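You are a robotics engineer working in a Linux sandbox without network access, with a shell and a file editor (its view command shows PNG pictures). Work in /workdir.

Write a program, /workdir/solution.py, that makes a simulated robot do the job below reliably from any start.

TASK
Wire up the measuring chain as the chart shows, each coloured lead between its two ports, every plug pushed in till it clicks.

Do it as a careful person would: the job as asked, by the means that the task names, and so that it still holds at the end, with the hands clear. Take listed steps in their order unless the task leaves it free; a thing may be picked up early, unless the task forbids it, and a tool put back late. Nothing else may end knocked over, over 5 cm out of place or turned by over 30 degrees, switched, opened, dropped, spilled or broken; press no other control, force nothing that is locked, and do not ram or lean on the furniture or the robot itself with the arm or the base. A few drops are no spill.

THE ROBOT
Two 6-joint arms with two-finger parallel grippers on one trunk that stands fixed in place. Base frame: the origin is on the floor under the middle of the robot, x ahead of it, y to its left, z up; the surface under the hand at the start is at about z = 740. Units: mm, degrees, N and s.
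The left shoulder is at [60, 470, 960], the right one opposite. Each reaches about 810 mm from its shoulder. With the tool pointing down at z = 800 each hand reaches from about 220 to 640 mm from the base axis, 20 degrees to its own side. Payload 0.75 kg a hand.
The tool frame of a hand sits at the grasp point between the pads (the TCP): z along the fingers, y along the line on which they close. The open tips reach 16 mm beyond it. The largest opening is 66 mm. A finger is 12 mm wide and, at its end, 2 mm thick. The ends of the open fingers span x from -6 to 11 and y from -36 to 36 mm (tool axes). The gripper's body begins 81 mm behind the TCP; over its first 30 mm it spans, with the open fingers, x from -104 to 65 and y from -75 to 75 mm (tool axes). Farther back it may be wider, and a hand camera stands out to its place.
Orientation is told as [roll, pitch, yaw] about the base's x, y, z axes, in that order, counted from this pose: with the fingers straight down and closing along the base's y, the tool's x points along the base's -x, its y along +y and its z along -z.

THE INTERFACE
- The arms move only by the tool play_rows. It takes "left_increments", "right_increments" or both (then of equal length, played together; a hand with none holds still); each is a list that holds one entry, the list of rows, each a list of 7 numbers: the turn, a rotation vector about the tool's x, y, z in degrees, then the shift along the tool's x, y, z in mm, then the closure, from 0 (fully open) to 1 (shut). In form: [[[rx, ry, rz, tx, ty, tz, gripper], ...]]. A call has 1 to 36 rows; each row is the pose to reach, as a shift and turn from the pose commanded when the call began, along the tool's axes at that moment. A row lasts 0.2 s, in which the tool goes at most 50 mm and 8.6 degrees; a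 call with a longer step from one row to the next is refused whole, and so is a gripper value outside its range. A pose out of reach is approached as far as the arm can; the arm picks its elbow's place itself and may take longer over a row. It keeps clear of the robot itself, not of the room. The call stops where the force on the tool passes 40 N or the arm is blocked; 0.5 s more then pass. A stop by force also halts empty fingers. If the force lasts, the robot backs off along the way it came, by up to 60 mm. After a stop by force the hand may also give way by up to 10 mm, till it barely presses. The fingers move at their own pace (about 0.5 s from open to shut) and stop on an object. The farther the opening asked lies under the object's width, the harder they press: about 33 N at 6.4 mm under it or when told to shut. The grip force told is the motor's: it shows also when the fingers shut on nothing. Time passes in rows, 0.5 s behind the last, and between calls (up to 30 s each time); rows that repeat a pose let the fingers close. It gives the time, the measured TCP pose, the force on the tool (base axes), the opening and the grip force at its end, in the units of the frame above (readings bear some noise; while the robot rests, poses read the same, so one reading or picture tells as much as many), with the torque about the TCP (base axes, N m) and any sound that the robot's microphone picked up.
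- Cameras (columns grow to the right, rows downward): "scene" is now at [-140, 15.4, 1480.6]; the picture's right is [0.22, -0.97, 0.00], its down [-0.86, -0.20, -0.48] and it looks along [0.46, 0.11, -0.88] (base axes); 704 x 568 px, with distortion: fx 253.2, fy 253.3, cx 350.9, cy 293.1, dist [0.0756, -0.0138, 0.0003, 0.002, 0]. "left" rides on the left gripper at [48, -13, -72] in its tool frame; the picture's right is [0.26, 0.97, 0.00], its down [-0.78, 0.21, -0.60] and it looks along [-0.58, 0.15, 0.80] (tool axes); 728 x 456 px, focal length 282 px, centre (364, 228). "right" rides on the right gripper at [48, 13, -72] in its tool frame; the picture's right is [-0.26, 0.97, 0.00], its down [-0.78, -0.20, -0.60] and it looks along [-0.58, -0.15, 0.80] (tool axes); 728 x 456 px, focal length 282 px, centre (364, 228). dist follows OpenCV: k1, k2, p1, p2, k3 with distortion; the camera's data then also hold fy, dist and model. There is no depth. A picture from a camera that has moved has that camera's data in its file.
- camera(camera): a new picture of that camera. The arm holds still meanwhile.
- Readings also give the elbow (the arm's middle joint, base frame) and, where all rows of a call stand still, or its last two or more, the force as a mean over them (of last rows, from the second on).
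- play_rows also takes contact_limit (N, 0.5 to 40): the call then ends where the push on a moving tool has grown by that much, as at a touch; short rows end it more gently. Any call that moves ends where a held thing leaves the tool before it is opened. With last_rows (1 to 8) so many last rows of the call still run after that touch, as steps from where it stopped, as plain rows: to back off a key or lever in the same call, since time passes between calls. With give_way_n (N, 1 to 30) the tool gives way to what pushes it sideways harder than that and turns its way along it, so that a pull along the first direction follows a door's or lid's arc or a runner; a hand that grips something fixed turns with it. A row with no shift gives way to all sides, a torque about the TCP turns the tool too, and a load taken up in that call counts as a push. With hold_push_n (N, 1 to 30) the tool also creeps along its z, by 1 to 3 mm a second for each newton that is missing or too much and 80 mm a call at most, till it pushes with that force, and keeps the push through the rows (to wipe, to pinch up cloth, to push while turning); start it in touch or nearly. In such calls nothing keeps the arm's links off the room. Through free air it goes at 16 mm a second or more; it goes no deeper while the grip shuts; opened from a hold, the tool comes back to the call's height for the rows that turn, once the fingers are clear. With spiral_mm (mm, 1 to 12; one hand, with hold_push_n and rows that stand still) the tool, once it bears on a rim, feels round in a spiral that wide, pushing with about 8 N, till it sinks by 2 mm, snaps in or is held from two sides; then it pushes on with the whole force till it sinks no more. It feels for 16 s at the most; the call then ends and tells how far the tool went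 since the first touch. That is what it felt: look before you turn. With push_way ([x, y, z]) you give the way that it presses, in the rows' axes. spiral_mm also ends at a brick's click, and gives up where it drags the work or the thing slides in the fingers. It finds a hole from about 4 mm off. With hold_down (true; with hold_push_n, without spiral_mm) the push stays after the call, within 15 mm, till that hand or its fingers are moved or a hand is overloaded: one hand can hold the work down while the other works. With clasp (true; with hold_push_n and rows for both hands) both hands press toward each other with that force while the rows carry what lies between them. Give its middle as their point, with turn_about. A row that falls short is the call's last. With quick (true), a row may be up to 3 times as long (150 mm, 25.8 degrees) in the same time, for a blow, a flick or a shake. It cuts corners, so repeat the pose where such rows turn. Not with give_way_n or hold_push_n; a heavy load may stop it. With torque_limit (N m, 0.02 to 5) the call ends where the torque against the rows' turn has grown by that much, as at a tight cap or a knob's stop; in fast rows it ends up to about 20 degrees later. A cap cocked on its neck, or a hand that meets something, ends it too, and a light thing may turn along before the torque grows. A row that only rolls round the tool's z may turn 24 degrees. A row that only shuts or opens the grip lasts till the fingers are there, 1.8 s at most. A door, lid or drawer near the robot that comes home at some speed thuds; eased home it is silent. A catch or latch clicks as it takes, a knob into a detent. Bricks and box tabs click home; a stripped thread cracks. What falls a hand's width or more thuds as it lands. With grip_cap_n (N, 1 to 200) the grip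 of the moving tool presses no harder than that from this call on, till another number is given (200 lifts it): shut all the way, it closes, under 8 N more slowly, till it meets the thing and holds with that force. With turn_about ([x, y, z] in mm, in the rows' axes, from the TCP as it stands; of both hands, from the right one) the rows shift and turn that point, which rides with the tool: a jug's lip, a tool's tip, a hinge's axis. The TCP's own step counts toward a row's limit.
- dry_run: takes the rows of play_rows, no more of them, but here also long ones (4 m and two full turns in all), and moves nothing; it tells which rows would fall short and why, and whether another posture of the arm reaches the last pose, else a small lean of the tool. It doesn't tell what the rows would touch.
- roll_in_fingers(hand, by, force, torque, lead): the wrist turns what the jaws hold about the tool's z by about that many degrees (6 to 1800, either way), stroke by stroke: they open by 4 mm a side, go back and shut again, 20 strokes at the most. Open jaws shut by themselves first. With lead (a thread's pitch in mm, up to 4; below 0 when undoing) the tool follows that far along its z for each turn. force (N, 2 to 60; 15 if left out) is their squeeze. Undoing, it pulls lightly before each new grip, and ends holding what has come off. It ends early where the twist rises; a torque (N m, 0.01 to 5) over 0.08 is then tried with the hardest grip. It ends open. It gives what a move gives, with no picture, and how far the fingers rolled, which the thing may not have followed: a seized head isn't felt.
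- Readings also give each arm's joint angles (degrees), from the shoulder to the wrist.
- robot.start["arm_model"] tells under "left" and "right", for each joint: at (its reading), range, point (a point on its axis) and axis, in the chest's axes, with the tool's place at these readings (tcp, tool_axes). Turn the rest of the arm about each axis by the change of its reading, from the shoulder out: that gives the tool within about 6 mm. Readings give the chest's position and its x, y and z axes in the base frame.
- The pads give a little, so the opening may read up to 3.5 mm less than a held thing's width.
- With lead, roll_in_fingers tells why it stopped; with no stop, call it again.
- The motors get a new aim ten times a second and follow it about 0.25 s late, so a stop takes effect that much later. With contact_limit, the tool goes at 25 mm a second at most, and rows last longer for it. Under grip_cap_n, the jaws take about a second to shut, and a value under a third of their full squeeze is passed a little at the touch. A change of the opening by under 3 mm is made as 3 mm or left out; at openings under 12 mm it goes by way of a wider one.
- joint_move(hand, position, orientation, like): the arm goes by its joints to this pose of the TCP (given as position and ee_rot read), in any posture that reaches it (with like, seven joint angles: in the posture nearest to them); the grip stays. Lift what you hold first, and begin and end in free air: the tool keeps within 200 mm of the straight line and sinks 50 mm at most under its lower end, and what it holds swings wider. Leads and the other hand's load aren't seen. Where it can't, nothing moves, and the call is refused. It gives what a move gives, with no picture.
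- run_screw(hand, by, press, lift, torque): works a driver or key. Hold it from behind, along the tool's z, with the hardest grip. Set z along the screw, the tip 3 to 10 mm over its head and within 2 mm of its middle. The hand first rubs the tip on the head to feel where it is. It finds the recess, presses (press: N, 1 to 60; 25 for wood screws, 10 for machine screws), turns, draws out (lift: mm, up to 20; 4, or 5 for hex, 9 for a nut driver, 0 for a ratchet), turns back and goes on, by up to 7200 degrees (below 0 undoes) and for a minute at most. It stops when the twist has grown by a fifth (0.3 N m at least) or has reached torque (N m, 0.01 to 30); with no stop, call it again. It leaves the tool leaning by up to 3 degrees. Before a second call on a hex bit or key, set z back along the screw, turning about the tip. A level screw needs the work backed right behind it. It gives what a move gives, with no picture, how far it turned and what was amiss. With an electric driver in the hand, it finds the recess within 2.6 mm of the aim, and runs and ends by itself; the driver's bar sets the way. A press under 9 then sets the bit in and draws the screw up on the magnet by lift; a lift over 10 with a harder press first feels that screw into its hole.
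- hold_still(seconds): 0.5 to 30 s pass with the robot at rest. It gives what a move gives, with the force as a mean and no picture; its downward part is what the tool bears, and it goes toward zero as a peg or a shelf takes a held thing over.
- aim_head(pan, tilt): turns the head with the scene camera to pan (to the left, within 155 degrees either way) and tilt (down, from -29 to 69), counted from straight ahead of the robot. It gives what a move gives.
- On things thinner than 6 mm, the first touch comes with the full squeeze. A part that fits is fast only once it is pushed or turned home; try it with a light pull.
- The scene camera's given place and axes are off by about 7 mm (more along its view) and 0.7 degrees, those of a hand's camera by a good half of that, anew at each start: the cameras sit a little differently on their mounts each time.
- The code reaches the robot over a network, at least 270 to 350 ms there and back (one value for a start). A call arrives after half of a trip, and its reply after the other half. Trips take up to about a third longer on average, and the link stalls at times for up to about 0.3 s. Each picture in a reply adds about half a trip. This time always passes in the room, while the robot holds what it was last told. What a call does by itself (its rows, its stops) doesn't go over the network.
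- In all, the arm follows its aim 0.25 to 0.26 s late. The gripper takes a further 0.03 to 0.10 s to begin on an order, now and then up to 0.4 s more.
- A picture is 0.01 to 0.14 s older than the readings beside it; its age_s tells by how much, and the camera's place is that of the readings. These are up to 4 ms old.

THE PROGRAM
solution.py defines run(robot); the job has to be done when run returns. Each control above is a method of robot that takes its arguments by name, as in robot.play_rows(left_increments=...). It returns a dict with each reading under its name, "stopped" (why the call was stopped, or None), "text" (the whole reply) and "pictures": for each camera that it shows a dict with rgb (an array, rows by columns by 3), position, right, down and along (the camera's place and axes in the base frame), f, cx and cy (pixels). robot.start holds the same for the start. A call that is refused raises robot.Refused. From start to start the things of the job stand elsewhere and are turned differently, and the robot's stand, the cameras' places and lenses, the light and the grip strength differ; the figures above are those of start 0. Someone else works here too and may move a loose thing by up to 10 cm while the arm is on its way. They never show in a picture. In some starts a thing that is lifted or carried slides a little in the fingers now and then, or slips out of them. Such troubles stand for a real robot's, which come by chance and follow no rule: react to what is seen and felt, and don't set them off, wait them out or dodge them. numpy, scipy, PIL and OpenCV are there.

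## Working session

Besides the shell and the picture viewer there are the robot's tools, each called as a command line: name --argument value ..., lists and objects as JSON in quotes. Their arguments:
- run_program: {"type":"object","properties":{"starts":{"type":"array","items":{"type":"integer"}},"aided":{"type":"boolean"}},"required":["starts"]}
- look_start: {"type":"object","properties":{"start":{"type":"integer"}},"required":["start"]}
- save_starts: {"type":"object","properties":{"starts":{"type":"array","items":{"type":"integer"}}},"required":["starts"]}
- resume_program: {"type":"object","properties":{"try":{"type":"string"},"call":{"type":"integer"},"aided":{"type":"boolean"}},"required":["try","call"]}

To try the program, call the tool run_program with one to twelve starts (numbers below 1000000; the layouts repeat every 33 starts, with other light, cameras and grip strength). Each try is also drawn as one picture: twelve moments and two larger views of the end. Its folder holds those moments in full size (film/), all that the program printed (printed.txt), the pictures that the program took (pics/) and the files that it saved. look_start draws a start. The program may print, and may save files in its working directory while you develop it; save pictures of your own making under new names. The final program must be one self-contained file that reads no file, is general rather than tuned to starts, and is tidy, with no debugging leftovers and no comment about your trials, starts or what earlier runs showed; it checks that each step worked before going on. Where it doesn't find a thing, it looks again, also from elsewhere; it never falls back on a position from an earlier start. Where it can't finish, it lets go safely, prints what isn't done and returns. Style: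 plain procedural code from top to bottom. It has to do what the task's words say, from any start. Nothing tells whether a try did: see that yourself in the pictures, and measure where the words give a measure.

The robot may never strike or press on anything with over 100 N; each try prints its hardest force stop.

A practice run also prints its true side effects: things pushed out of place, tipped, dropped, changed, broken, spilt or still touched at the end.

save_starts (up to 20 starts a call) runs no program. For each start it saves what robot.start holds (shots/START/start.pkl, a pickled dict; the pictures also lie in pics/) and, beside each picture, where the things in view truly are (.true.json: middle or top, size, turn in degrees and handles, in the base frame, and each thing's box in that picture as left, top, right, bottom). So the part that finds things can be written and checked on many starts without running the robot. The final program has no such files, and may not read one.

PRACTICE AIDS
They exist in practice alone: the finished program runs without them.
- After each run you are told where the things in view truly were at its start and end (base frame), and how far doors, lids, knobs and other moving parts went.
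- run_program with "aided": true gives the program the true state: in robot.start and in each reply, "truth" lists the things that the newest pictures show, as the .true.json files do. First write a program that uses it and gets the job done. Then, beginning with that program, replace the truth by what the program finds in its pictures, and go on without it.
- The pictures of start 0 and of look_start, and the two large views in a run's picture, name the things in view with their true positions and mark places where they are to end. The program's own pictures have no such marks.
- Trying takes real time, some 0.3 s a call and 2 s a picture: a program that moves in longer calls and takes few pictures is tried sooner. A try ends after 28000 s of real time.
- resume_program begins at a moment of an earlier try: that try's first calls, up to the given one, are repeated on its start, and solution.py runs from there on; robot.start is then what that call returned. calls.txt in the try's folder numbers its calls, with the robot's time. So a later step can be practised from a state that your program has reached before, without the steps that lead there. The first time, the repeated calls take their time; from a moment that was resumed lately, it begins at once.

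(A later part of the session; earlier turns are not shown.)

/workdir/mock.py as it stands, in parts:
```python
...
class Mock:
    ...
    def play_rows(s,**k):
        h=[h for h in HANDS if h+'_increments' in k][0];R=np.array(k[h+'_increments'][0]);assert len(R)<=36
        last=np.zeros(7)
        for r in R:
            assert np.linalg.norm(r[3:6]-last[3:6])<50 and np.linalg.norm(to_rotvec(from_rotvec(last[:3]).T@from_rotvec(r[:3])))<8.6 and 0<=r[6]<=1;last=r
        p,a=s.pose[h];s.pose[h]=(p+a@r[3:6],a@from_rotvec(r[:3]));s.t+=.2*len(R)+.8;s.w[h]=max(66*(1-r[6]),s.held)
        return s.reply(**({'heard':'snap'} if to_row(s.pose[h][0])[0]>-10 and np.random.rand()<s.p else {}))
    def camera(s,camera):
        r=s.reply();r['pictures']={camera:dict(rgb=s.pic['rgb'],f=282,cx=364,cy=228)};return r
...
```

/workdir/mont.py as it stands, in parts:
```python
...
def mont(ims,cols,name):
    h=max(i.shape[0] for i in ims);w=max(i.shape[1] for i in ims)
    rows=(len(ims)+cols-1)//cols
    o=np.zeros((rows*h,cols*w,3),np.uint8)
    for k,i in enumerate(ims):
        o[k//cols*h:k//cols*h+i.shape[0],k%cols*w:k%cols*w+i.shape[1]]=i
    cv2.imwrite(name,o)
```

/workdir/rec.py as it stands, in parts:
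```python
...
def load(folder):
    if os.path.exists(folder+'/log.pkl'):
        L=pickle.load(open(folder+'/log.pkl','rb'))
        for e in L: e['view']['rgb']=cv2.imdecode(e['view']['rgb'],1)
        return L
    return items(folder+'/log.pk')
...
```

```bash
cd /workdir && sed -n 1455,1760p core.py
```

```text
def width(hand):
    return state["reply"][hand + "_width"]


def find_cord_again(view, colour, target):
    """A place on a cord in a view from close above it, or None if it is gone."""
    top = top_view(view, target[:2] - 60, (121, 121), target[2] - TABLE_Z)
    along, aside = np.meshgrid(np.arange(-6.0, 7, 2), np.arange(-11.0, 12))
    points = target[:3] + np.dstack([along, aside, 0 * along]) @ turn(2, target[3]).T
    profile = sample(colour_share(top, colour), points[..., :2] - top["corner"]).mean(axis=1)
    profile = np.convolve(profile, [1, 2, 3, 3, 3, 2, 1], "same") / 15
    best = np.argmax(profile - 0.015 * np.abs(aside[:, 0]))
    return np.array([*points[best, 3], *target[3:]]) if profile[best] > 0.5 else None


def find_plug_again(view, colour, target):
    """A plug in a view from close above it, or None if it is gone."""
    guesses, found = [target], []
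    for height in [BODY_RADIUS] + [target[2] - TABLE_Z] * int(is_raised(target, BODY_RADIUS)):
        top = top_view(view, target[:2] - 60, (121, 121), height)
        guesses += [plug for _, plug in spot_plugs(top, colour_share(top, colour)) if np.linalg.norm(plug[:2] - target[:2]) < 20]
    for guess in guesses:
        plug, fit = fit_plug(view, colour, guess, lying(guess))
        askew = (plug[3] - target[3] + 180) % 360 - 180
        if fit > 0.65 and np.linalg.norm(plug[:2] - target[:2]) < 10 and abs(askew) < 25:
            found.append(np.array([*plug[:3], target[3] + askew, plug[4]]))
    return max(found, key=lambda plug: closeness(view, colour, plug) - abs(plug[4]) / 250, default=None)


def close_on(hand, start, end, goal, point, tolerance):
    """Come in straight from start by way of end to the goal and shut the fingers there; tells whether the hand got there."""
    lag = run_in(hand, start, end, point, tolerance)
    if lag is None or play_joints(hand, np.linspace(pose_joints(hand, end), pose_joints(hand, goal), 5)[1:] + lag):
        return False
    state["goal"][hand] = goal
    return not set_grip(hand, 0)


def hold_of(hand, plug):
    """Place and heading in tool axes of a plug that the fingers have centred."""
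    place, axes = true_pose(hand)
    return axes.T @ (plug[:3] - place) * [1, 0, 1], unit(axes.T @ heading(plug) * [1, 0, 1])


def take(grip):
    """Grip a plug or a cord on the table; returns how it is held, or None."""
    hand = grip["hand"]
    pose = grip_pose(grip, grip["target"])
    height = next(h for h in (120, 90, 65, 45) if h == 45 or is_clear(hand, [raised(pose, h)], FULL_OPENING / 2, 8))
    travel(hand, raised(pose, height), closure=1 - grip["opening"] / FULL_OPENING, rest=0)
    if move(hand, raised(pose, 42), step=20, rest=3):
        return None
    target = grip["target"]
    if grip["port"] not in state["doubtful"]:
        target = (find_plug_again if grip["radius"] == BODY_RADIUS else find_cord_again)(look(hand), grip["colour"], target)
    grip["unseen"] = target is None
    if target is None:
        return None
    if "end" not in grip and abs(target[4]) > 14 and can_take(dict(grip, lean=grip["lean"] + target[4]), target, 1):
        grip["lean"] += target[4]
    if not can_take(grip, target, 1):
        return None
    pose = grip_pose(grip, target)
    tolerance = min(grip["opening"] / 2 - grip["radius"] - 1.2, 2.2)
    if not close_on(hand, raised(pose, 40), raised(pose, 17), pose, grip["point"], tolerance):
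        return None
    grip["empty"] = width(hand) < 0.5
    least = 11.3 if grip["radius"] == BODY_RADIUS else 0.5
    return hold_of(hand, target) if least <= width(hand) < 2 * grip["radius"] + 1.5 else None


def let_go(hand, opening, back=0.0):
    """Open the fingers and lift the hand clear."""
    set_grip(hand, opening)
    pose = state["goal"][hand] = present_pose(hand)
    away = pose - [*from_row([back, 0, 0]) - from_row([0, 0, 0]), 0, 0, 0]
    routes = [[raised(away, height / 2), raised(away, height)] for height in (120, 90, 60)]
    move(hand, *next((route for route in routes if is_clear(hand, route, opening, 3)), routes[-1]), step=20, rest=0)


def carry(hand, ends):
    """Take what the hand holds to the ends; tells whether it is still held there."""
    route = carry_route(hand, state["goal"][hand], ends, high=width(hand) > 10 and len(state["seated"]) > 1)
    if route is None:
        return False
    if move(hand, *route, step=22, rest=3):
        state["tugged"] |= state["seated"]
        return False
    return width(hand) >= 0.5


def lay_down(hand, held):
    """Put a plug that cannot be plugged in from this grip back on the table in front of the row."""
    pose = present_pose(hand)
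    ends = [tool_pose(from_row([x, to_row(pose[:3])[1], BODY_RADIUS + 6]), held[0], pose[3], pose[4], 0)
            for x in (-130, -105, -80)]
    for end in ends:
        if is_clear(hand, [pose, raised(end, 45), end], 26, 3):
            move(hand, raised(end, 45), end, step=15)
            return


def pin_depth(hand, held):
    place, axes = true_pose(hand)
    return to_row(place + axes @ (held[0] + PIN_END * held[1]))[0]


def relax(hand):
    play_joints(hand, np.linspace(aimed_joints(hand), read_joints(hand), 5)[1:], rest=1)
    state["goal"][hand] = present_pose(hand)


def push_home(hand, place, held, roll, lag):
    """Twist the plug to and fro while pushing it in, harder by stages and once more after its click; tells if it clicked."""
    clicks, pin = state["clicks"], held[0] + PIN_END * held[1]
    free = [twist for twist in range(-7, 8)
            if is_clear(hand, [plugging_pose(place, held, roll + twist, SEATED_GAP)], 14, 1.5)] + [0]
    twists = np.clip(7 * np.sin(np.linspace(0, 2 * np.pi, 11)), min(free), max(free))
    push, before, sideways = 0.0, 4.0, np.zeros(3)
    for stage, force in enumerate((8, 13, 17, 20, 23, HARDEST_PUSH, HARDEST_PUSH)):
        last = state["clicks"] > clicks
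        path = np.array([pose_joints(hand, plugging_pose(place + sideways, held, roll + twist, -6.0)) for twist in twists])
        leads = np.array([wind_up(hand, joints, pin) for joints in path[1:]])
        push = min(push + 2 if last else force, MOST_WIND_UP / np.abs(leads).max())
        friction = 0.35 * np.sign(np.diff(path, axis=0)) * (LAG_RISING - LAG_FALLING)
        forces = np.interp(range(10), (-1, 2), (before, push))
        before = 0.0 if play_joints(hand, path[1:] + lag + friction + forces[:, None] * leads, rest=1) else push
        tool, axes = true_pose(hand)
        sideways -= 0.4 * (tool + axes @ pin - place) * [0, 1, 1]
        on_rim = stage == 1 and pin_depth(hand, held) < 3.5 and state["clicks"] == clicks
        if last or on_rim or pin_depth(hand, held) > 17 or width(hand) < 10:
            break
    relax(hand)
    return state["clicks"] > clicks


def is_caught(hand, held):
    """Whether the socket holds the plug against a light pull."""
    joints = read_joints(hand)
    lead = wind_up(hand, joints, held[0] + PIN_END * held[1])
    depth = pin_depth(hand, held)
    play_joints(hand, [joints - force * lead for force in (3, 6, 7)], rest=2)
    relax(hand)
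    return width(hand) < 10 or pin_depth(hand, held) > max(depth - 3, 2.5)


def plug_in(grip, held):
    """Take a held plug to its port and push it home. Returns "seated", "doubtful" (in, but no click) or "failed"."""
    hand, port, roll = grip["hand"], grip["port"], grip["plugging roll"]
    if not carry(hand, looking_poses(hand, port, held, roll)):
        return "failed"
    for _ in range(3):
        view = look(hand)
        seen = refit_hold(view, held) if width(hand) > 10 else None
        if seen is None:
            break
        held = seen
        rings = [ring for ring in find_rings(view, PORTS[port], 17, 17, 3.0) if np.linalg.norm(ring - PORTS[port]) < 5]
        place = from_row((rings + [PORTS[port]])[0])
        poses = [plugging_pose(place, held, roll, gap) for gap in (LOOK_GAP, 4.5, -3.0, SEATED_GAP)]
        if not is_clear(hand, poses, 14, 2):
            break
        lag = run_in(hand, poses[0], poses[1], held[0] + PIN_END * held[1], 1.2)
        if lag is not None and abs(width(hand) - view["opening"]) < 2:
            start, near, touching = (pose_joints(hand, pose) for pose in poses[:3])
            lead = wind_up(hand, touching, held[0] + PIN_END * held[1])
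            play_joints(hand, [*np.linspace(near, touching, 4)[1:] + lag, touching + lag + 4 * lead], rest=0)
            if push_home(hand, place, held, roll, lag + np.sign(near - start) * (LAG_FALLING - LAG_RISING) / 2):
                return "seated"
            if is_caught(hand, held):
                return "doubtful"
        move(hand, plugging_pose(from_row(PORTS[port]), held, roll, LOOK_GAP), looking_poses(hand, port, held, roll)[1],
             step=10, rest=3)
    if width(hand) > 10:
        lay_down(hand, held)
    return "failed"


def press_again(port):
    """Take hold of a plug that may not be home in its port, and push it in."""
    grip = plan_pressing(port)
    state["presses"].append(port)
    if grip is None:
        return
    hand = grip["hand"]
    held = take(grip)
    if held is not None:
        held = refit_hold(look(hand), held) or held
        if push_home(hand, from_row(PORTS[port]), held, grip["roll"], (LAG_RISING + LAG_FALLING) / 2):
            state["clicked"].add(port)
        if port in state["clicked"]:
            state["seated"].add(port)
            state["doubtful"].discard(port)
    elif grip.get("empty"):
        state["presses"] = [other for other in state["presses"] if other != port]
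        state["clicked"].discard(port)
        state["doubtful"].discard(port)
    let_go(hand, grip["opening"], 30)


def act(grip):
    """Carry out a grip to its end and note the outcome."""
    hand, colour, port = grip["hand"], grip["colour"], grip["port"]
    held = take(grip)
    outcome = "failed"
    if held is not None and "end" in grip:
        if carry(hand, [*grip["via"], raised(grip["end"], 12), grip["end"]]):
            outcome = "shifted"
            state["shifts"].append(grip)
    elif held is not None:
        outcome = plug_in(grip, held)
    if held is not None and grip["radius"] == CORD_RADIUS:
        state["tugged"] |= set(LEAD_PORTS[colour]) & state["seated"]
    if outcome == "failed":
        state["failures"].append(grip)
    elif outcome == "seated":
        state["seated"].add(port)
        state["clicked"].add(port)
    elif outcome == "doubtful":
        state["doubtful"].add(port)
    let_go(hand, max(grip["opening"], 2 * grip["radius"] + 10), 30 * (outcome in ("seated", "doubtful")))
    return outcome


# ---------------------------------------------------------------- the job

MOST_ROUNDS, MOST_PRESSES = 60, 4


def check_ports(views):
    """Doubt each plug that is no longer seen in its port and, once all are in, each one whose cord may have been tugged."""
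    suspects = {port for colour, ports in LEAD_PORTS.items() for port in set(ports) & state["seated"]
                if seen_in_port(views, colour, port) < 0.5}
    if not any(open_ports(colour) for colour in CHART):
        suspects |= state["tugged"]
        state["tugged"] = set()
    suspects = {port for port in suspects if state["presses"].count(port) < MOST_PRESSES}
    state["seated"] -= suspects
    state["doubtful"] |= suspects


def settle_doubts():
    """Press each doubtful plug again; one that never clicks is left where it is."""
    for port in sorted(state["doubtful"]):
        while port in state["doubtful"] and state["presses"].count(port) < MOST_PRESSES:
            press_again(port)
            for hand in HANDS:
                travel(hand, parking_pose(hand))
        if port in state["doubtful"]:
            state["doubtful"].discard(port)
            state["seated"].add(port)


def get_bearings():
    """Find the instruments and learn how each arm stands to them; tells whether that worked."""
    for hand in HANDS:
        move(hand, parking_pose(hand))
    if not find_instruments():
        print("The instruments were not found.")
        return False
    for hand in HANDS:
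        if not any(survey(hand, aside) for aside in (0, 40, -30)):
            print(f"The {hand} hand's camera could not make out the ports.")
            return False
    return True


def wire_up():
    """Look at the table, do the best next thing, and go on until every plug is home or nothing more can be done."""
    idle = 0
    for _ in range(MOST_ROUNDS):
        views = scan((0, 30, -25, 55)[idle])
        check_ports(views)
        if state["doubtful"]:
            settle_doubts()
            continue
        if not any(open_ports(colour) for colour in CHART):
            return
        grip = choose_grip(map_table(views))
        idle = idle + 1 if grip is None else 0
        if idle > 3:
            return
        if grip is not None:
            act(grip)


def run(robot):
    begin(robot)
    try:
        if get_bearings():
            wire_up()
    except robot.Refused as refusal:
        print("The robot refused a move:", refusal)
    for hand in HANDS:
        with suppress(robot.Refused):
            set_grip(hand, FULL_OPENING)
            move(hand, parking_pose(hand), route=joint_path)
    missing = [(colour, port) for colour, ports in LEAD_PORTS.items() for port in ports if port not in state["clicked"]]
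    for colour, port in missing:
        print(f"Not done: the {colour} lead is not clicked into the {list(BOXES)[port // 2]}'s {('input', 'output')[port % 2]}.")
    if not missing:
        print("All ten plugs have clicked home.")
```

```bash
cd /workdir && cat > /tmp/ls.py <<'E'
import sys,glob,json,os
import numpy as np
f=sys.argv[1];lo=int(sys.argv[2]);hi=int(sys.argv[3])
calls={int(l.split()[0]):l.split()[1] for l in open(f'/workdir/runs/{f}/calls.txt')}
F=sorted(glob.glob(f'/workdir/runs/{f}/pics/*.json'),key=lambda f:int(os.path.basename(f).split('_')[0]))
out=[]
for p in F:
    n=int(os.path.basename(p).split('_')[0])
    if lo<=n<=hi:
        j=json.load(open(p)); out.append(f"{os.path.basename(p)[:-5]}{np.round(j['position']).astype(int).tolist()}")
print(' '.join(out))
E
cat mont.py; python3 /tmp/ls.py 037_start3308 0 1000 | tr ' ' '\n' | tr -d '\n' | sed 's/\]/] /g' | tail -c 3300; echo; cat runs/037_start3308/pics/005_scene.json
```

```text
import cv2,sys,numpy as np
def mont(ims,cols,name):
    h=max(i.shape[0] for i in ims);w=max(i.shape[1] for i in ims)
    rows=(len(ims)+cols-1)//cols
    o=np.zeros((rows*h,cols*w,3),np.uint8)
    for k,i in enumerate(ims):
        o[k//cols*h:k//cols*h+i.shape[0],k%cols*w:k%cols*w+i.shape[1]]=i
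    cv2.imwrite(name,o)
000_left[239,10,1120] 000_scene[-130,-24,1494] 000_right[407,-331,1092] 005_scene[-125,0,1496] 008_left[259,300,880] 010_left[279,173,942] 013_left[262,123,859] 016_left[282,162,868] 018_left[312,90,912] 021_left[337,106,866] 023_left[366,80,864] 026_left[314,113,920] 029_left[346,180,950] 031_left[361,211,862] 034_left[346,300,853] 037_left[291,311,900] 040_left[346,450,916] 044_right[257,-303,879] 046_right[273,-175,941] 049_right[257,-126,857] 052_right[297,-176,873] 054_right[323,-101,914] 057_right[354,-116,862] 060_right[378,-92,857] 062_right[329,-125,924] 065_right[354,-191,947] 067_right[376,-224,866] 070_right[362,-313,858] 073_right[300,-312,902] 076_right[356,-369,917] 080_left[282,68,1050] 082_left[225,241,1131] 084_left[338,385,1090] 087_right[296,-88,1044] 089_right[237,-257,1132] 091_right[348,-398,1094] 095_right[311,-454,843] 106_right[298,-88,1047] 108_right[234,-259,1133] 111_right[346,-398,1095] 113_left[281,70,1050] 115_left[223,240,1132] 117_left[338,383,1090] 121_left[356,-16,836] 127_left[348,85,835] 141_left[285,70,1051] 143_left[224,242,1132] 145_left[338,384,1089] 147_right[294,-88,1045] 149_right[236,-257,1132] 152_right[348,-397,1098] 155_right[342,-39,843] 163_right[357,-73,815] 178_right[296,-87,1047] 180_right[238,-258,1134] 182_right[348,-397,1096] 185_left[282,67,1050] 187_left[224,240,1132] 189_left[339,382,1090] 193_right[436,-246,852] 202_right[377,-401,844] 215_left[285,68,1051] 217_left[225,240,1133] 219_left[338,383,1090] 221_right[297,-85,1044] 223_right[237,-257,1132] 226_right[348,-398,1094] 229_right[352,-276,859] 234_right[379,-213,852] 247_right[296,-86,1045] 250_right[236,-255,1133] 252_right[347,-396,1097] 254_left[279,71,1050] 256_left[226,240,1132] 258_left[337,381,1090] 261_right[310,-124,857] 268_right[380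,-350,857] 280_right[294,-88,1048] 282_right[237,-255,1132] 284_right[348,-395,1095] 286_left[282,70,1048] 288_left[225,240,1132] 290_left[338,383,1090] 294_right[304,-170,844] 300_right[364,-150,835] 311_right[297,-86,1046] 313_right[236,-255,1132] 315_right[349,-396,1096] 317_left[281,69,1050] 319_left[224,238,1130] 321_left[337,383,1089] 325_left[394,161,839] 335_left[284,70,1052] 337_left[224,239,1131] 339_left[337,381,1090] 342_right[295,-86,1046] 344_right[235,-255,1132] 346_right[345,-395,1096] 349_right[308,26,827] 357_right[362,-10,828] 371_right[295,-87,1047] 373_right[236,-258,1135] 376_right[348,-397,1096] 378_left[280,70,1052] 380_left[226,241,1131] 382_left[339,380,1090] 385_left[271,19,836] 391_left[350,153,832] 403_left[282,70,1051] 405_left[225,240,1132] 407_left[337,384,1090] 409_right[293,-87,1044] 411_right[238,-257,1132] 413_right[347,-396,1096] 415_left[282,99,1048] 418_left[225,271,1130] 420_left[338,414,1090] 422_right[296,-117,1044] 424_right[236,-286,1132] 426_right[349,-426,1096] 428_left[282,45,1048] 430_left[224,214,1131] 432_left[336,358,1092] 434_right[292,-61,1044] 436_right[238,-230,1131] 438_right[346,-370,1098] 440_left[283,126,1049] 442_left[224,296,1132] 444_left[339,438,1089] 447_right[295,-141,1048] 449_right[234,-313,1132] 451_right[349,-451,1097] 
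{"position": [-124.7, -0.1, 1495.9], "right": [-0.0015, -1.0, 0.0], "down": [-0.7656, 0.0011, -0.6433], "along": [0.6433, -0.001, -0.7656], "f": 252.9, "cx": 350.9, "cy": 293.1, "fy": 253.0, "dist": [0.0756, -0.0138, 0.0003, 0.002, 0], "model": "radial", "age_s": 0.031}
```

```bash
cd /workdir && cat > /tmp/m.py <<'E'
import sys,glob,cv2
sys.path.insert(0,'/workdir')
from mont import mont
f=sys.argv[1];cols=int(sys.argv[2]);s=float(sys.argv[3])
ims=[]
for n in sys.argv[4:]:
    p=glob.glob(f'/workdir/runs/{f}/pics/{int(n):03d}_*.png')[0]
    i=cv2.resize(cv2.imread(p),None,fx=s,fy=s,interpolation=cv2.INTER_AREA);cv2.putText(i,n,(5,20),0,.7,(0,255,255),2);ims.append(i)
mont(ims,cols,'/workdir/v/a.png')
E
python3 /tmp/m.py 037_start3308 2 0.9 317 319 325 335 337 342; cat tplan.py
```

```text
import rec,time,sys
from core import *
from mont import mont
np.set_printoptions(suppress=True,linewidth=190,precision=1)
def getmap(folder,call):
    L=rec.load('runs/'+folder);i=[k for k,e in enumerate(L) if e['call']==call][0]
    state.clear();state.update(tugged=set(),clicked=set(),presses=[],shifts=[]);state.update(L[i]['state']);state['reply']=L[i]['reply']
    return map_table(rec.pixels('runs/'+folder,L,range(i-5,i+1)))
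def mapim(tb,g=None):
    im=np.full(MAP_SIZE[::-1]+(3,),60,np.float32);near=np.full(MAP_SIZE[::-1],np.inf)
    for v in tb['views']:
        t=top_view(v,tb['corner'],MAP_SIZE);b=t['distance']<near;near[b]=t['distance'][b];im[b]=t['image'][b][:,::-1]*90
    im=np.clip(im,0,255).astype(np.uint8);P=lambda p:tuple(np.round(p[:2]-tb['corner']).astype(int).tolist())
    for c in tb['plugs']:
        for s,p in tb['plugs'][c]: cv2.circle(im,P(p[:3]+30*heading(p)),3,(255,0,255),-1)
    if g:
        cv2.circle(im,P(g['target']),16,(0,255,255),1)
        if 'end' in g: e=g['end'];cv2.arrowedLine(im,P(e),P(e[:3]+30*turn(2,e[3])[:,0]),(0,255,255),1)
    return im.transpose(1,0,2)[::-1,::-1].copy()
pl=lambda p:np.r_[to_row(p[:3])[:2],p[3]].round().astype(int)
def show(g): return g and (g['colour'],g['port'],g['hand'],'r%.0f'%g['radius'],str(pl(g['target'])),'turn',g['turned'],'lean',g['lean'],'roll',g['roll'],g.get('plugging roll'),'op %.0f cost %.1f'%(g['opening'],g['cost']),'end' in g and (g.get('trail'),str(pl(g['place']))))
if __name__=='__main__':
    ims=[]
    for a in sys.argv[1:]:
        f,c=a.split(':');tb=getmap(f,int(c));t=time.time();g=choose_grip(tb);print(a,show(g),round(time.time()-t,1));ims.append(mapim(tb,g))
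    mont(ims,1,'v/a.png')
def sheet(items,name='v/a.png',cols=2,s=.68):
    mont([cv2.resize(mapim(getmap(f,c))[:,120:-80],None,fx=s,fy=s,interpolation=cv2.INTER_AREA) for f,c in items],cols,name)
```

View /workdir/v/a.png

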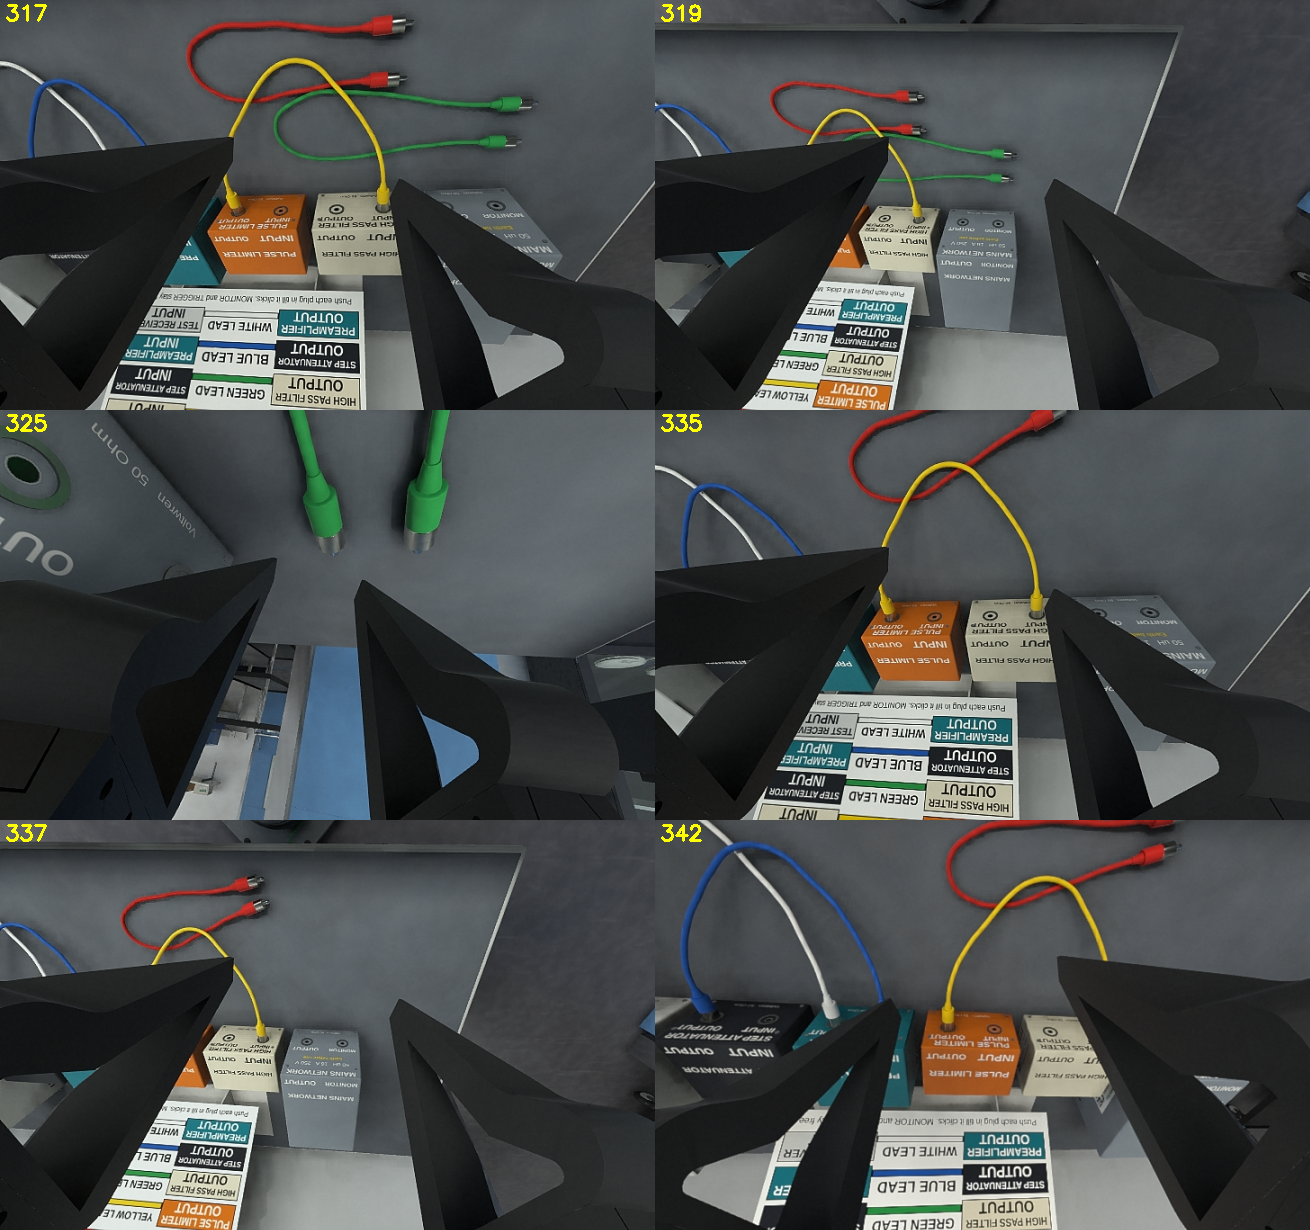

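```bash
cd /workdir && python3 /tmp/ls.py 037_start3330 300 1000; sed -n 283,300p runs/037_start3308/calls.txt | tr '\n' ';'; ls runs/037_start3308/film; cat devsol.py; cat e4.py
```

```text
301_right[326, -46, 859] 312_right[235, -75, 1057] 314_right[170, -246, 1136] 316_right[289, -388, 1091] 319_left[228, 68, 1054] 321_left[168, 242, 1130] 323_left[284, 387, 1087] 326_left[350, 234, 861] 336_left[234, 74, 1050] 338_left[168, 243, 1130] 340_left[286, 385, 1090] 342_right[229, -73, 1058] 344_right[171, -244, 1134] 346_right[285, -385, 1093] 349_left[325, 238, 859] 359_left[227, 71, 1049] 361_left[173, 243, 1131] 363_left[286, 387, 1087] 365_right[238, -74, 1054] 367_right[174, -245, 1137] 369_right[284, -386, 1092] 373_right[276, 64, 835] 379_right[304, -172, 831] 392_right[235, -76, 1056] 394_right[170, -243, 1135] 396_right[289, -385, 1094] 398_left[228, 71, 1052] 400_left[171, 244, 1131] 402_left[286, 389, 1089] 405_right[283, -196, 856] 414_right[235, -76, 1057] 416_right[168, -242, 1132] 418_right[287, -387, 1094] 420_left[228, 68, 1047] 422_left[169, 244, 1129] 424_left[287, 386, 1089] 428_right[263, -21, 881] 438_right[237, -78, 1054] 440_right[169, -246, 1138] 442_right[286, -388, 1092] 444_left[225, 78, 1048] 446_left[170, 243, 1134] 448_left[288, 386, 1089] 450_left[227, 102, 1050] 452_left[170, 271, 1130] 455_left[285, 419, 1089] 457_right[237, -106, 1055] 459_right[174, -272, 1134] 461_right[289, -419, 1092] 463_left[231, 47, 1045] 465_left[171, 217, 1130] 467_left[286, 359, 1087] 469_right[236, -50, 1051] 471_right[172, -220, 1135] 473_right[288, -363, 1095] 477_right[268, -26, 854] 482_right[234, -78, 1055] 484_right[169, -245, 1137] 486_right[288, -385, 1091] 488_left[233, 70, 1051] 490_left[172, 240, 1132] 492_left[287, 388, 1088] 494_left[230, 102, 1049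] 496_left[170, 273, 1131] 498_left[288, 418, 1089] 500_right[233, -105, 1053] 502_right[174, -274, 1134] 504_right[286, -415, 1092] 506_left[231, 44, 1049] 509_left[170, 218, 1132] 511_left[286, 361, 1090] 513_right[234, -50, 1052] 515_right[171, -216, 1136] 517_right[285, -363, 1093] 519_left[224, 124, 1049] 521_left[170, 299, 1130] 523_left[286, 444, 1087] 525_right[237, -130, 1050] 527_right[172, -297, 1134] 529_right[286, -443, 1093]
283 689.2 s play_rows;284 690.6 s play_rows;285 698.7 s play_rows;286 699.8 s play_rows;287 701.2 s play_rows;288 703.3 s play_rows;289 706.9 s play_rows;290 707.3 s camera;291 710.1 s play_rows;292 710.5 s camera;293 713.3 s play_rows;294 713.7 s camera;295 717.1 s play_rows;296 717.4 s camera;297 720.3 s play_rows;298 720.6 s camera;299 723.4 s play_rows;300 723.8 s camera;00_0s.png
01_36s.png
02_64s.png
03_108s.png
04_161s.png
05_212s.png
06_310s.png
07_386s.png
08_546s.png
09_755s.png
10_839s.png
11_950s.png
import sys; sys.path.insert(0,'/workdir')
import devrun,core
def run(robot):
    core.run(devrun.install(robot))
import sys; sys.path.insert(0,'/workdir')
import devrun,core,rec,json,numpy as np
from core import state
def run(robot):
    folder,call,rounds,patch=json.load(open('/workdir/e4.json'))
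    r=devrun.install(robot)
    L=rec.load('/workdir/runs/'+folder);i=[k for k,e in enumerate(L) if e['call']==call][0]
    views=rec.pixels('/workdir/runs/'+folder,L,range(i-5,i+1))
    rec.resume(vars(core),r,folder,call);state.setdefault('shifts',[])
    exec(patch,vars(core))
    for _ in range(rounds):
        g=core.choose_grip(core.map_table(views))
        if g is None:break
        core.act(g);views=core.scan()
    core.map_table(views)
```

```bash
cd /workdir && python3 /tmp/m.py 037_start3330 2 0.9 321 338 361 394 400 373
```

```text
(no output)
```

View /workdir/v/a.png

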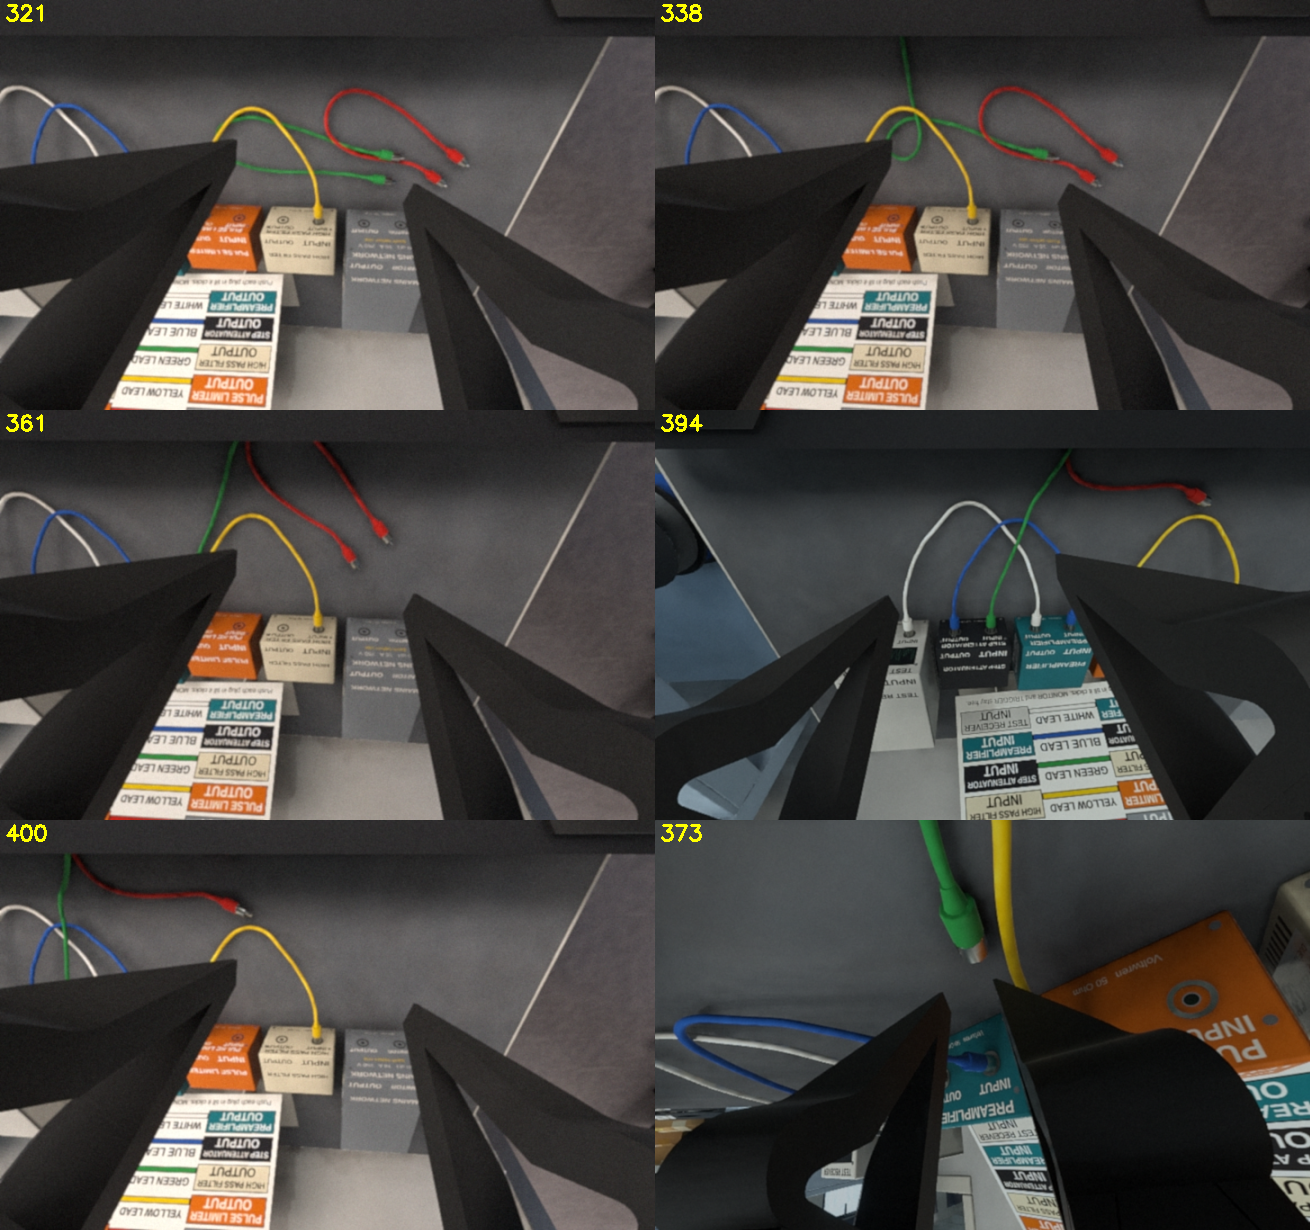

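```bash
cd /workdir && sed -n 300,316p runs/037_start3308/calls.txt | tr '\n' ';'; echo; python3 - <<'E'
import glob,os
for f,n in (('037_start3308',325),('037_start3330',326),('037_start3330',349)):
    F=sorted(int(os.path.basename(p).split('_')[0]) for p in glob.glob(f'/workdir/runs/{f}/pics/*.png') if not os.path.basename(p).startswith('000'))
    C=[l.split() for l in open(f'/workdir/runs/{f}/calls.txt')]
    cams=[c for c in C if c[3]=='camera']
    k=int(cams[F.index(n)][0]);print(f,n,len(F),len(cams),[ ' '.join(c) for c in C[k-4:k+10]])
E
```

```text
300 723.8 s camera;301 731.2 s play_rows;302 733.5 s play_rows;303 733.8 s camera;304 737.7 s play_rows;305 741.1 s play_rows;306 744.6 s play_rows;307 746.7 s play_rows;308 748.1 s play_rows;309 755.4 s play_rows;310 755.8 s camera;311 759.7 s play_rows;312 763.1 s play_rows;313 766.5 s play_rows;314 768.2 s play_rows;315 771.3 s play_rows;316 774.4 s play_rows;
037_start3308 325 129 129 ['277 669.0 s camera', '278 677.2 s play_rows', '279 679.4 s play_rows', '280 679.8 s camera', '281 683.7 s play_rows', '282 687.1 s play_rows', '283 689.2 s play_rows', '284 690.6 s play_rows', '285 698.7 s play_rows', '286 699.8 s play_rows', '287 701.2 s play_rows', '288 703.3 s play_rows', '289 706.9 s play_rows', '290 707.3 s camera']
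037_start3330 326 161 161 ['279 656.2 s camera', '280 665.2 s play_rows', '281 667.4 s play_rows', '282 667.7 s camera', '283 671.7 s play_rows', '284 673.7 s play_rows', '285 675.1 s play_rows', '286 683.1 s play_rows', '287 684.5 s play_rows', '288 686.0 s play_rows', '289 688.0 s play_rows', '290 691.0 s play_rows', '291 691.3 s camera', '292 694.1 s play_rows']
037_start3330 349 161 161 ['301 707.0 s camera', '302 713.8 s play_rows', '303 716.0 s play_rows', '304 716.3 s camera', '305 720.0 s play_rows', '306 723.4 s play_rows', '307 725.4 s play_rows', '308 726.8 s play_rows', '309 734.8 s play_rows', '310 736.2 s play_rows', '311 738.1 s play_rows', '312 741.3 s play_rows', '313 741.6 s camera', '314 744.4 s play_rows']
```

```bash
cd /workdir && cat > probe.py <<'E'
import numpy as np
def run(robot):
    def show(tag):
        for cam in ('scene','left','right'):
            r=robot.camera(camera=cam)
            if cam!='right':
                print(tag,cam,round(r['time'],1),r['left_position'],r['left_ee_rot'],r['left_width'],[(t['name'][:5]+t['name'][-4:],t.get('middle')) for t in r.get('truth',[]) if 'green' in t['name']])
    show('held')
    robot.play_rows(left_increments=[[[0,0,0,0,0,0,1-26/66]]*2]);show('open')
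    robot.play_rows(left_increments=[[[0,0,0,0,0,-20*k,1-26/66] for k in range(1,6)]]);show('up')
E
cp probe.py solution.py
```

```text
(no output)
```

resume_program --try "037_start3308" --call 285 --aided true

```text
start 3308: the program crashed; ended at 699 s after 1 calls; force stops 0; side effects: chain green lead b is still touched; picture: runs/038_start3308/film.png
truly, at the start (base frame, mm): red coaxial lead middle [317.0, 23.0, 743.0]; red coaxial plug middle [300.0, 148.0, 747.0], turned 22.0 degrees; red coaxial plug middle [344.0, 147.0, 747.0], turned 81.0 degrees; yellow coaxial lead middle [344.0, -484.0, 743.0]; yellow coaxial plug middle [313.0, -374.0, 747.0], turned 36.0 degrees; yellow coaxial plug middle [357.0, -370.0, 747.0], turned 165.0 degrees; green coaxial lead middle [398.0, 94.0, 743.0]; green coaxial plug middle [380.0, 251.0, 747.0], turned 119.0 degrees; green coaxial plug middle [424.0, 249.0, 747.0], turned 29.0 degrees; blue coaxial lead middle [271.0, -149.0, 744.0]; blue coaxial plug middle [322.0, -46.0, 748.0], turned 161.0 degrees; blue coaxial plug middle [357.0, -73.0, 747.0], turned 121.0 degrees; white coaxial lead middle [434.0, -297.0, 743.0]; white coaxial plug middle [404.0, -174.0, 747.0], turned 164.0 degrees; white coaxial plug middle [448.0, -171.0, 747.0], turned 32.0 degrees; wiring chart middle [751.0, -128.0, 898.0], turned -91.0 degrees
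truly, at the end (base frame, mm): red coaxial lead middle [321.0, -14.0, 743.0]; red coaxial plug middle [296.0, 111.0, 748.0], turned 31.0 degrees; red coaxial plug middle [344.0, 110.0, 748.0], turned 83.0 degrees; yellow coaxial lead middle [378.0, 10.0, 766.0]; yellow coaxial plug middle [479.0, 110.0, 782.0], turned 84.0 degrees; yellow coaxial plug middle [479.0, -91.0, 782.0], turned 91.0 degrees; green coaxial lead middle [338.0, 25.0, 757.0]; green coaxial plug middle [340.0, 250.0, 748.0], turned -175.0 degrees; green coaxial plug middle [293.0, -160.0, 749.0], turned -41.0 degrees; blue coaxial lead middle [377.0, -270.0, 766.0]; blue coaxial plug middle [479.0, -170.0, 782.0], turned -93.0 degrees; blue coaxial plug middle [479.0, -371.0, 782.0], turned 95.0 degrees; white coaxial lead middle [365.0, -340.0, 762.0]; white coaxial plug middle [479.0, -232.0, 782.0], turned -116.0 degrees; white coaxial plug middle [479.0, -448.0, 782.0], turned -91.0 degrees
Traceback (most recent call last):
  File "solution.py", line 8, in run
    show('held')
    ~~~~^^^^^^^^
  File "solution.py", line 7, in show
    print(tag,cam,round(r['time'],1),r['left_position'],r['left_ee_rot'],r['left_width'],[(t['name'][:5]+t['name'][-4:],t.get('middle')) for t in r.get('truth',[]) if 'green' in t['name']])
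                        ~^^^^^^^^
KeyError: 'time'
```

resume_program --try "037_start3330" --call 286 --aided true

```text
start 3330: the program crashed; ended at 684 s after 1 calls; force stops 0; side effects: chain green lead b is still touched; picture: runs/039_start3330/film.png
truly, at the start (base frame, mm): red coaxial lead middle [300.0, 304.0, 745.0]; red coaxial plug middle [335.0, 426.0, 747.0], turned -24.0 degrees; red coaxial plug middle [372.0, 402.0, 747.0], turned 143.0 degrees; yellow coaxial lead middle [283.0, -384.0, 743.0]; yellow coaxial plug middle [248.0, -275.0, 747.0], turned 38.0 degrees; yellow coaxial plug middle [291.0, -269.0, 747.0], turned 168.0 degrees; green coaxial lead middle [333.0, 163.0, 743.0]; green coaxial plug middle [335.0, 321.0, 747.0], turned 162.0 degrees; green coaxial plug middle [378.0, 315.0, 747.0], turned 22.0 degrees; blue coaxial lead middle [243.0, -118.0, 743.0]; blue coaxial plug middle [269.0, -6.0, 747.0], turned 98.0 degrees; blue coaxial plug middle [309.0, -24.0, 747.0], turned 126.0 degrees; white coaxial lead middle [377.0, -245.0, 743.0]; white coaxial plug middle [359.0, -120.0, 747.0], turned 158.0 degrees; white coaxial plug middle [403.0, -121.0, 747.0], turned 27.0 degrees; wiring chart middle [677.0, -63.0, 898.0], turned -86.0 degrees
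truly, at the end (base frame, mm): red coaxial lead middle [299.0, 304.0, 745.0]; red coaxial plug middle [335.0, 426.0, 747.0], turned -24.0 degrees; red coaxial plug middle [372.0, 401.0, 748.0], turned 144.0 degrees; yellow coaxial lead middle [329.0, 101.0, 763.0]; green coaxial lead middle [310.0, 129.0, 746.0]; green coaxial plug middle [334.0, 321.0, 748.0], turned 7.0 degrees; green coaxial plug middle [309.0, -34.0, 748.0], turned 29.0 degrees; blue coaxial lead middle [328.0, -170.0, 766.0]; blue coaxial plug middle [430.0, -271.0, 782.0], turned -92.0 degrees; white coaxial lead middle [316.0, -240.0, 762.0]; white coaxial plug middle [430.0, -131.0, 782.0], turned -89.0 degrees; white coaxial plug middle [430.0, -349.0, 782.0], turned -89.0 degrees; wiring chart middle [677.0, -63.0, 898.0], turned -86.0 degrees
Traceback (most recent call last):
  File "solution.py", line 8, in run
    show('held')
    ~~~~^^^^^^^^
  File "solution.py", line 7, in show
    print(tag,cam,round(r['time'],1),r['left_position'],r['left_ee_rot'],r['left_width'],[(t['name'][:5]+t['name'][-4:],t.get('middle')) for t in r.get('truth',[]) if 'green' in t['name']])
                        ~^^^^^^^^
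KeyError: 'time'
```

```bash
cd /workdir && cp core.py solution.py; ls runs | tail -3
```

```text
037_start3330
038_start3308
039_start3330
```

```bash
cd /workdir && cat > probe.py <<'E'
import numpy as np
def run(robot):
    def show(tag,r0):
        print(tag,r0['left_position'],r0['left_ee_rot'],r0['left_width'])
        for cam in ('scene','left','right'):
            r=robot.camera(camera=cam)
            if cam=='scene':print('  ',[(t['name'][-4:],t.get('middle')) for t in r.get('truth',[]) if 'green' in t['name']])
    show('held',robot.start)
    show('open',robot.play_rows(left_increments=[[[0,0,0,0,0,0,1-26/66]]*2]))
    show('up',robot.play_rows(left_increments=[[[0,0,0,0,0,-20*k,1-26/66] for k in range(1,6)]]))
E
cp probe.py solution.py
```

```text
(no output)
```

resume_program --try "037_start3308" --call 285 --aided true

```text
start 3308: the program ran to its end; ended at 707 s after 11 calls; force stops 0; side effects: chain green lead b on the floor; chain green lead a is still touched; picture: runs/040_start3308/film.png
truly, at the start (base frame, mm): red coaxial lead middle [317.0, 23.0, 743.0]; red coaxial plug middle [300.0, 148.0, 747.0], turned 22.0 degrees; red coaxial plug middle [344.0, 147.0, 747.0], turned 81.0 degrees; yellow coaxial lead middle [344.0, -484.0, 743.0]; yellow coaxial plug middle [313.0, -374.0, 747.0], turned 36.0 degrees; yellow coaxial plug middle [357.0, -370.0, 747.0], turned 165.0 degrees; green coaxial lead middle [398.0, 94.0, 743.0]; green coaxial plug middle [380.0, 251.0, 747.0], turned 119.0 degrees; green coaxial plug middle [424.0, 249.0, 747.0], turned 29.0 degrees; blue coaxial lead middle [271.0, -149.0, 744.0]; blue coaxial plug middle [322.0, -46.0, 748.0], turned 161.0 degrees; blue coaxial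 plug middle [357.0, -73.0, 747.0], turned 121.0 degrees; white coaxial lead middle [434.0, -297.0, 743.0]; white coaxial plug middle [404.0, -174.0, 747.0], turned 164.0 degrees; white coaxial plug middle [448.0, -171.0, 747.0], turned 32.0 degrees; wiring chart middle [751.0, -128.0, 898.0], turned -91.0 degrees
truly, at the end (base frame, mm): red coaxial lead middle [308.0, -12.0, 743.0]; red coaxial plug middle [269.0, 110.0, 748.0], turned 31.0 degrees; red coaxial plug middle [291.0, 106.0, 748.0], turned -173.0 degrees; yellow coaxial lead middle [378.0, 9.0, 763.0]; yellow coaxial plug middle [479.0, -91.0, 782.0], turned 90.0 degrees; blue coaxial lead middle [377.0, -270.0, 766.0]; blue coaxial plug middle [479.0, -170.0, 782.0], turned -93.0 degrees; blue coaxial plug middle [479.0, -371.0, 782.0], turned 95.0 degrees; white coaxial lead middle [365.0, -340.0, 762.0]; white coaxial plug middle [479.0, -232.0, 782.0], turned -116.0 degrees; white coaxial plug middle [479.0, -448.0, 782.0], turned -91.0 degrees
held [288.1, -152.1, 760.1] [0.8, -29.9, -80.4] 13.4
   [('lead', None), ('plug', None), ('plug', None)]
open [289.2, -153.8, 761.0] [1.0, -30.5, -80.4] 26.4
   [('lead', None), ('plug', None)]
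up [276.6, -105.8, 835.2] [1.0, -29.9, -80.6] 26.4
   [('lead', None), ('plug', None), ('plug', None)]
```

resume_program --try "037_start3330" --call 286 --aided true

```text
start 3330: the program ran to its end; ended at 690 s after 11 calls; force stops 0; side effects: none; picture: runs/041_start3330/film.png
truly, at the start (base frame, mm): red coaxial lead middle [300.0, 304.0, 745.0]; red coaxial plug middle [335.0, 426.0, 747.0], turned -24.0 degrees; red coaxial plug middle [372.0, 402.0, 747.0], turned 143.0 degrees; yellow coaxial lead middle [283.0, -384.0, 743.0]; yellow coaxial plug middle [248.0, -275.0, 747.0], turned 38.0 degrees; yellow coaxial plug middle [291.0, -269.0, 747.0], turned 168.0 degrees; green coaxial lead middle [333.0, 163.0, 743.0]; green coaxial plug middle [335.0, 321.0, 747.0], turned 162.0 degrees; green coaxial plug middle [378.0, 315.0, 747.0], turned 22.0 degrees; blue coaxial lead middle [243.0, -118.0, 743.0]; blue coaxial plug middle [269.0, -6.0, 747.0], turned 98.0 degrees; blue coaxial plug middle [309.0, -24.0, 747.0], turned 126.0 degrees; white coaxial lead middle [377.0, -245.0, 743.0]; white coaxial plug middle [359.0, -120.0, 747.0], turned 158.0 degrees; white coaxial plug middle [403.0, -121.0, 747.0], turned 27.0 degrees; wiring chart middle [677.0, -63.0, 898.0], turned -86.0 degrees
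truly, at the end (base frame, mm): red coaxial lead middle [298.0, 304.0, 745.0]; red coaxial plug middle [335.0, 426.0, 747.0], turned -24.0 degrees; red coaxial plug middle [372.0, 402.0, 748.0], turned 143.0 degrees; yellow coaxial lead middle [328.0, 110.0, 765.0]; yellow coaxial plug middle [430.0, 211.0, 782.0], turned 87.0 degrees; yellow coaxial plug middle [430.0, 9.0, 782.0], turned 89.0 degrees; green coaxial lead middle [272.0, 146.0, 744.0]; green coaxial plug middle [333.0, 322.0, 748.0], turned -12.0 degrees; blue coaxial lead middle [328.0, -170.0, 766.0]; blue coaxial plug middle [430.0, -69.0, 782.0], turned -94.0 degrees; blue coaxial plug middle [430.0, -271.0, 782.0], turned -92.0 degrees; white coaxial lead middle [316.0, -240.0, 762.0]; white coaxial plug middle [430.0, -131.0, 782.0], turned -89.0 degrees; white coaxial plug middle [430.0, -349.0, 782.0], turned -89.0 degrees; wiring chart middle [677.0, -63.0, 898.0], turned -86.0 degrees
held [297.6, -39.0, 764.7] [0.6, -17.6, -60.8] 13.4
   [('lead', None), ('plug', None), ('plug', None)]
open [297.9, -40.0, 762.0] [0.7, -17.9, -60.7] 26.4
   [('lead', None), ('plug', None), ('plug', None)]
up [281.9, -10.9, 845.0] [0.5, -16.6, -60.5] 26.4
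   [('lead', None), ('plug', None), ('plug', None)]
```

```bash
cd /workdir && cp core.py solution.py; ls runs/040*/pics runs/041*/pics | grep png | tr '\n' ' '
```

```text
333_scene.png 334_left.png 335_right.png 337_scene.png 338_left.png 339_right.png 341_scene.png 342_left.png 343_right.png 333_scene.png 334_left.png 335_right.png 337_scene.png 338_left.png 339_right.png 341_scene.png 342_left.png 343_right.png 
```

```bash
cd /workdir && python3 - <<'E'
import cv2
from mont import mont
ims=[]
for f in ('040_start3308','041_start3330'):
    for n in (333,337,341):
        i=cv2.imread(f'runs/{f}/pics/{n}_scene.png')[225:400,215:480];ims.append(cv2.resize(i,None,fx=2,fy=2,interpolation=cv2.INTER_CUBIC))
    for n in (334,338,342):
        i=cv2.imread(f'runs/{f}/pics/{n}_left.png');ims.append(cv2.resize(i,None,fx=.728,fy=.728,interpolation=cv2.INTER_AREA))
mont(ims,3,'v/a.png')
E
```

```text
(no output)
```

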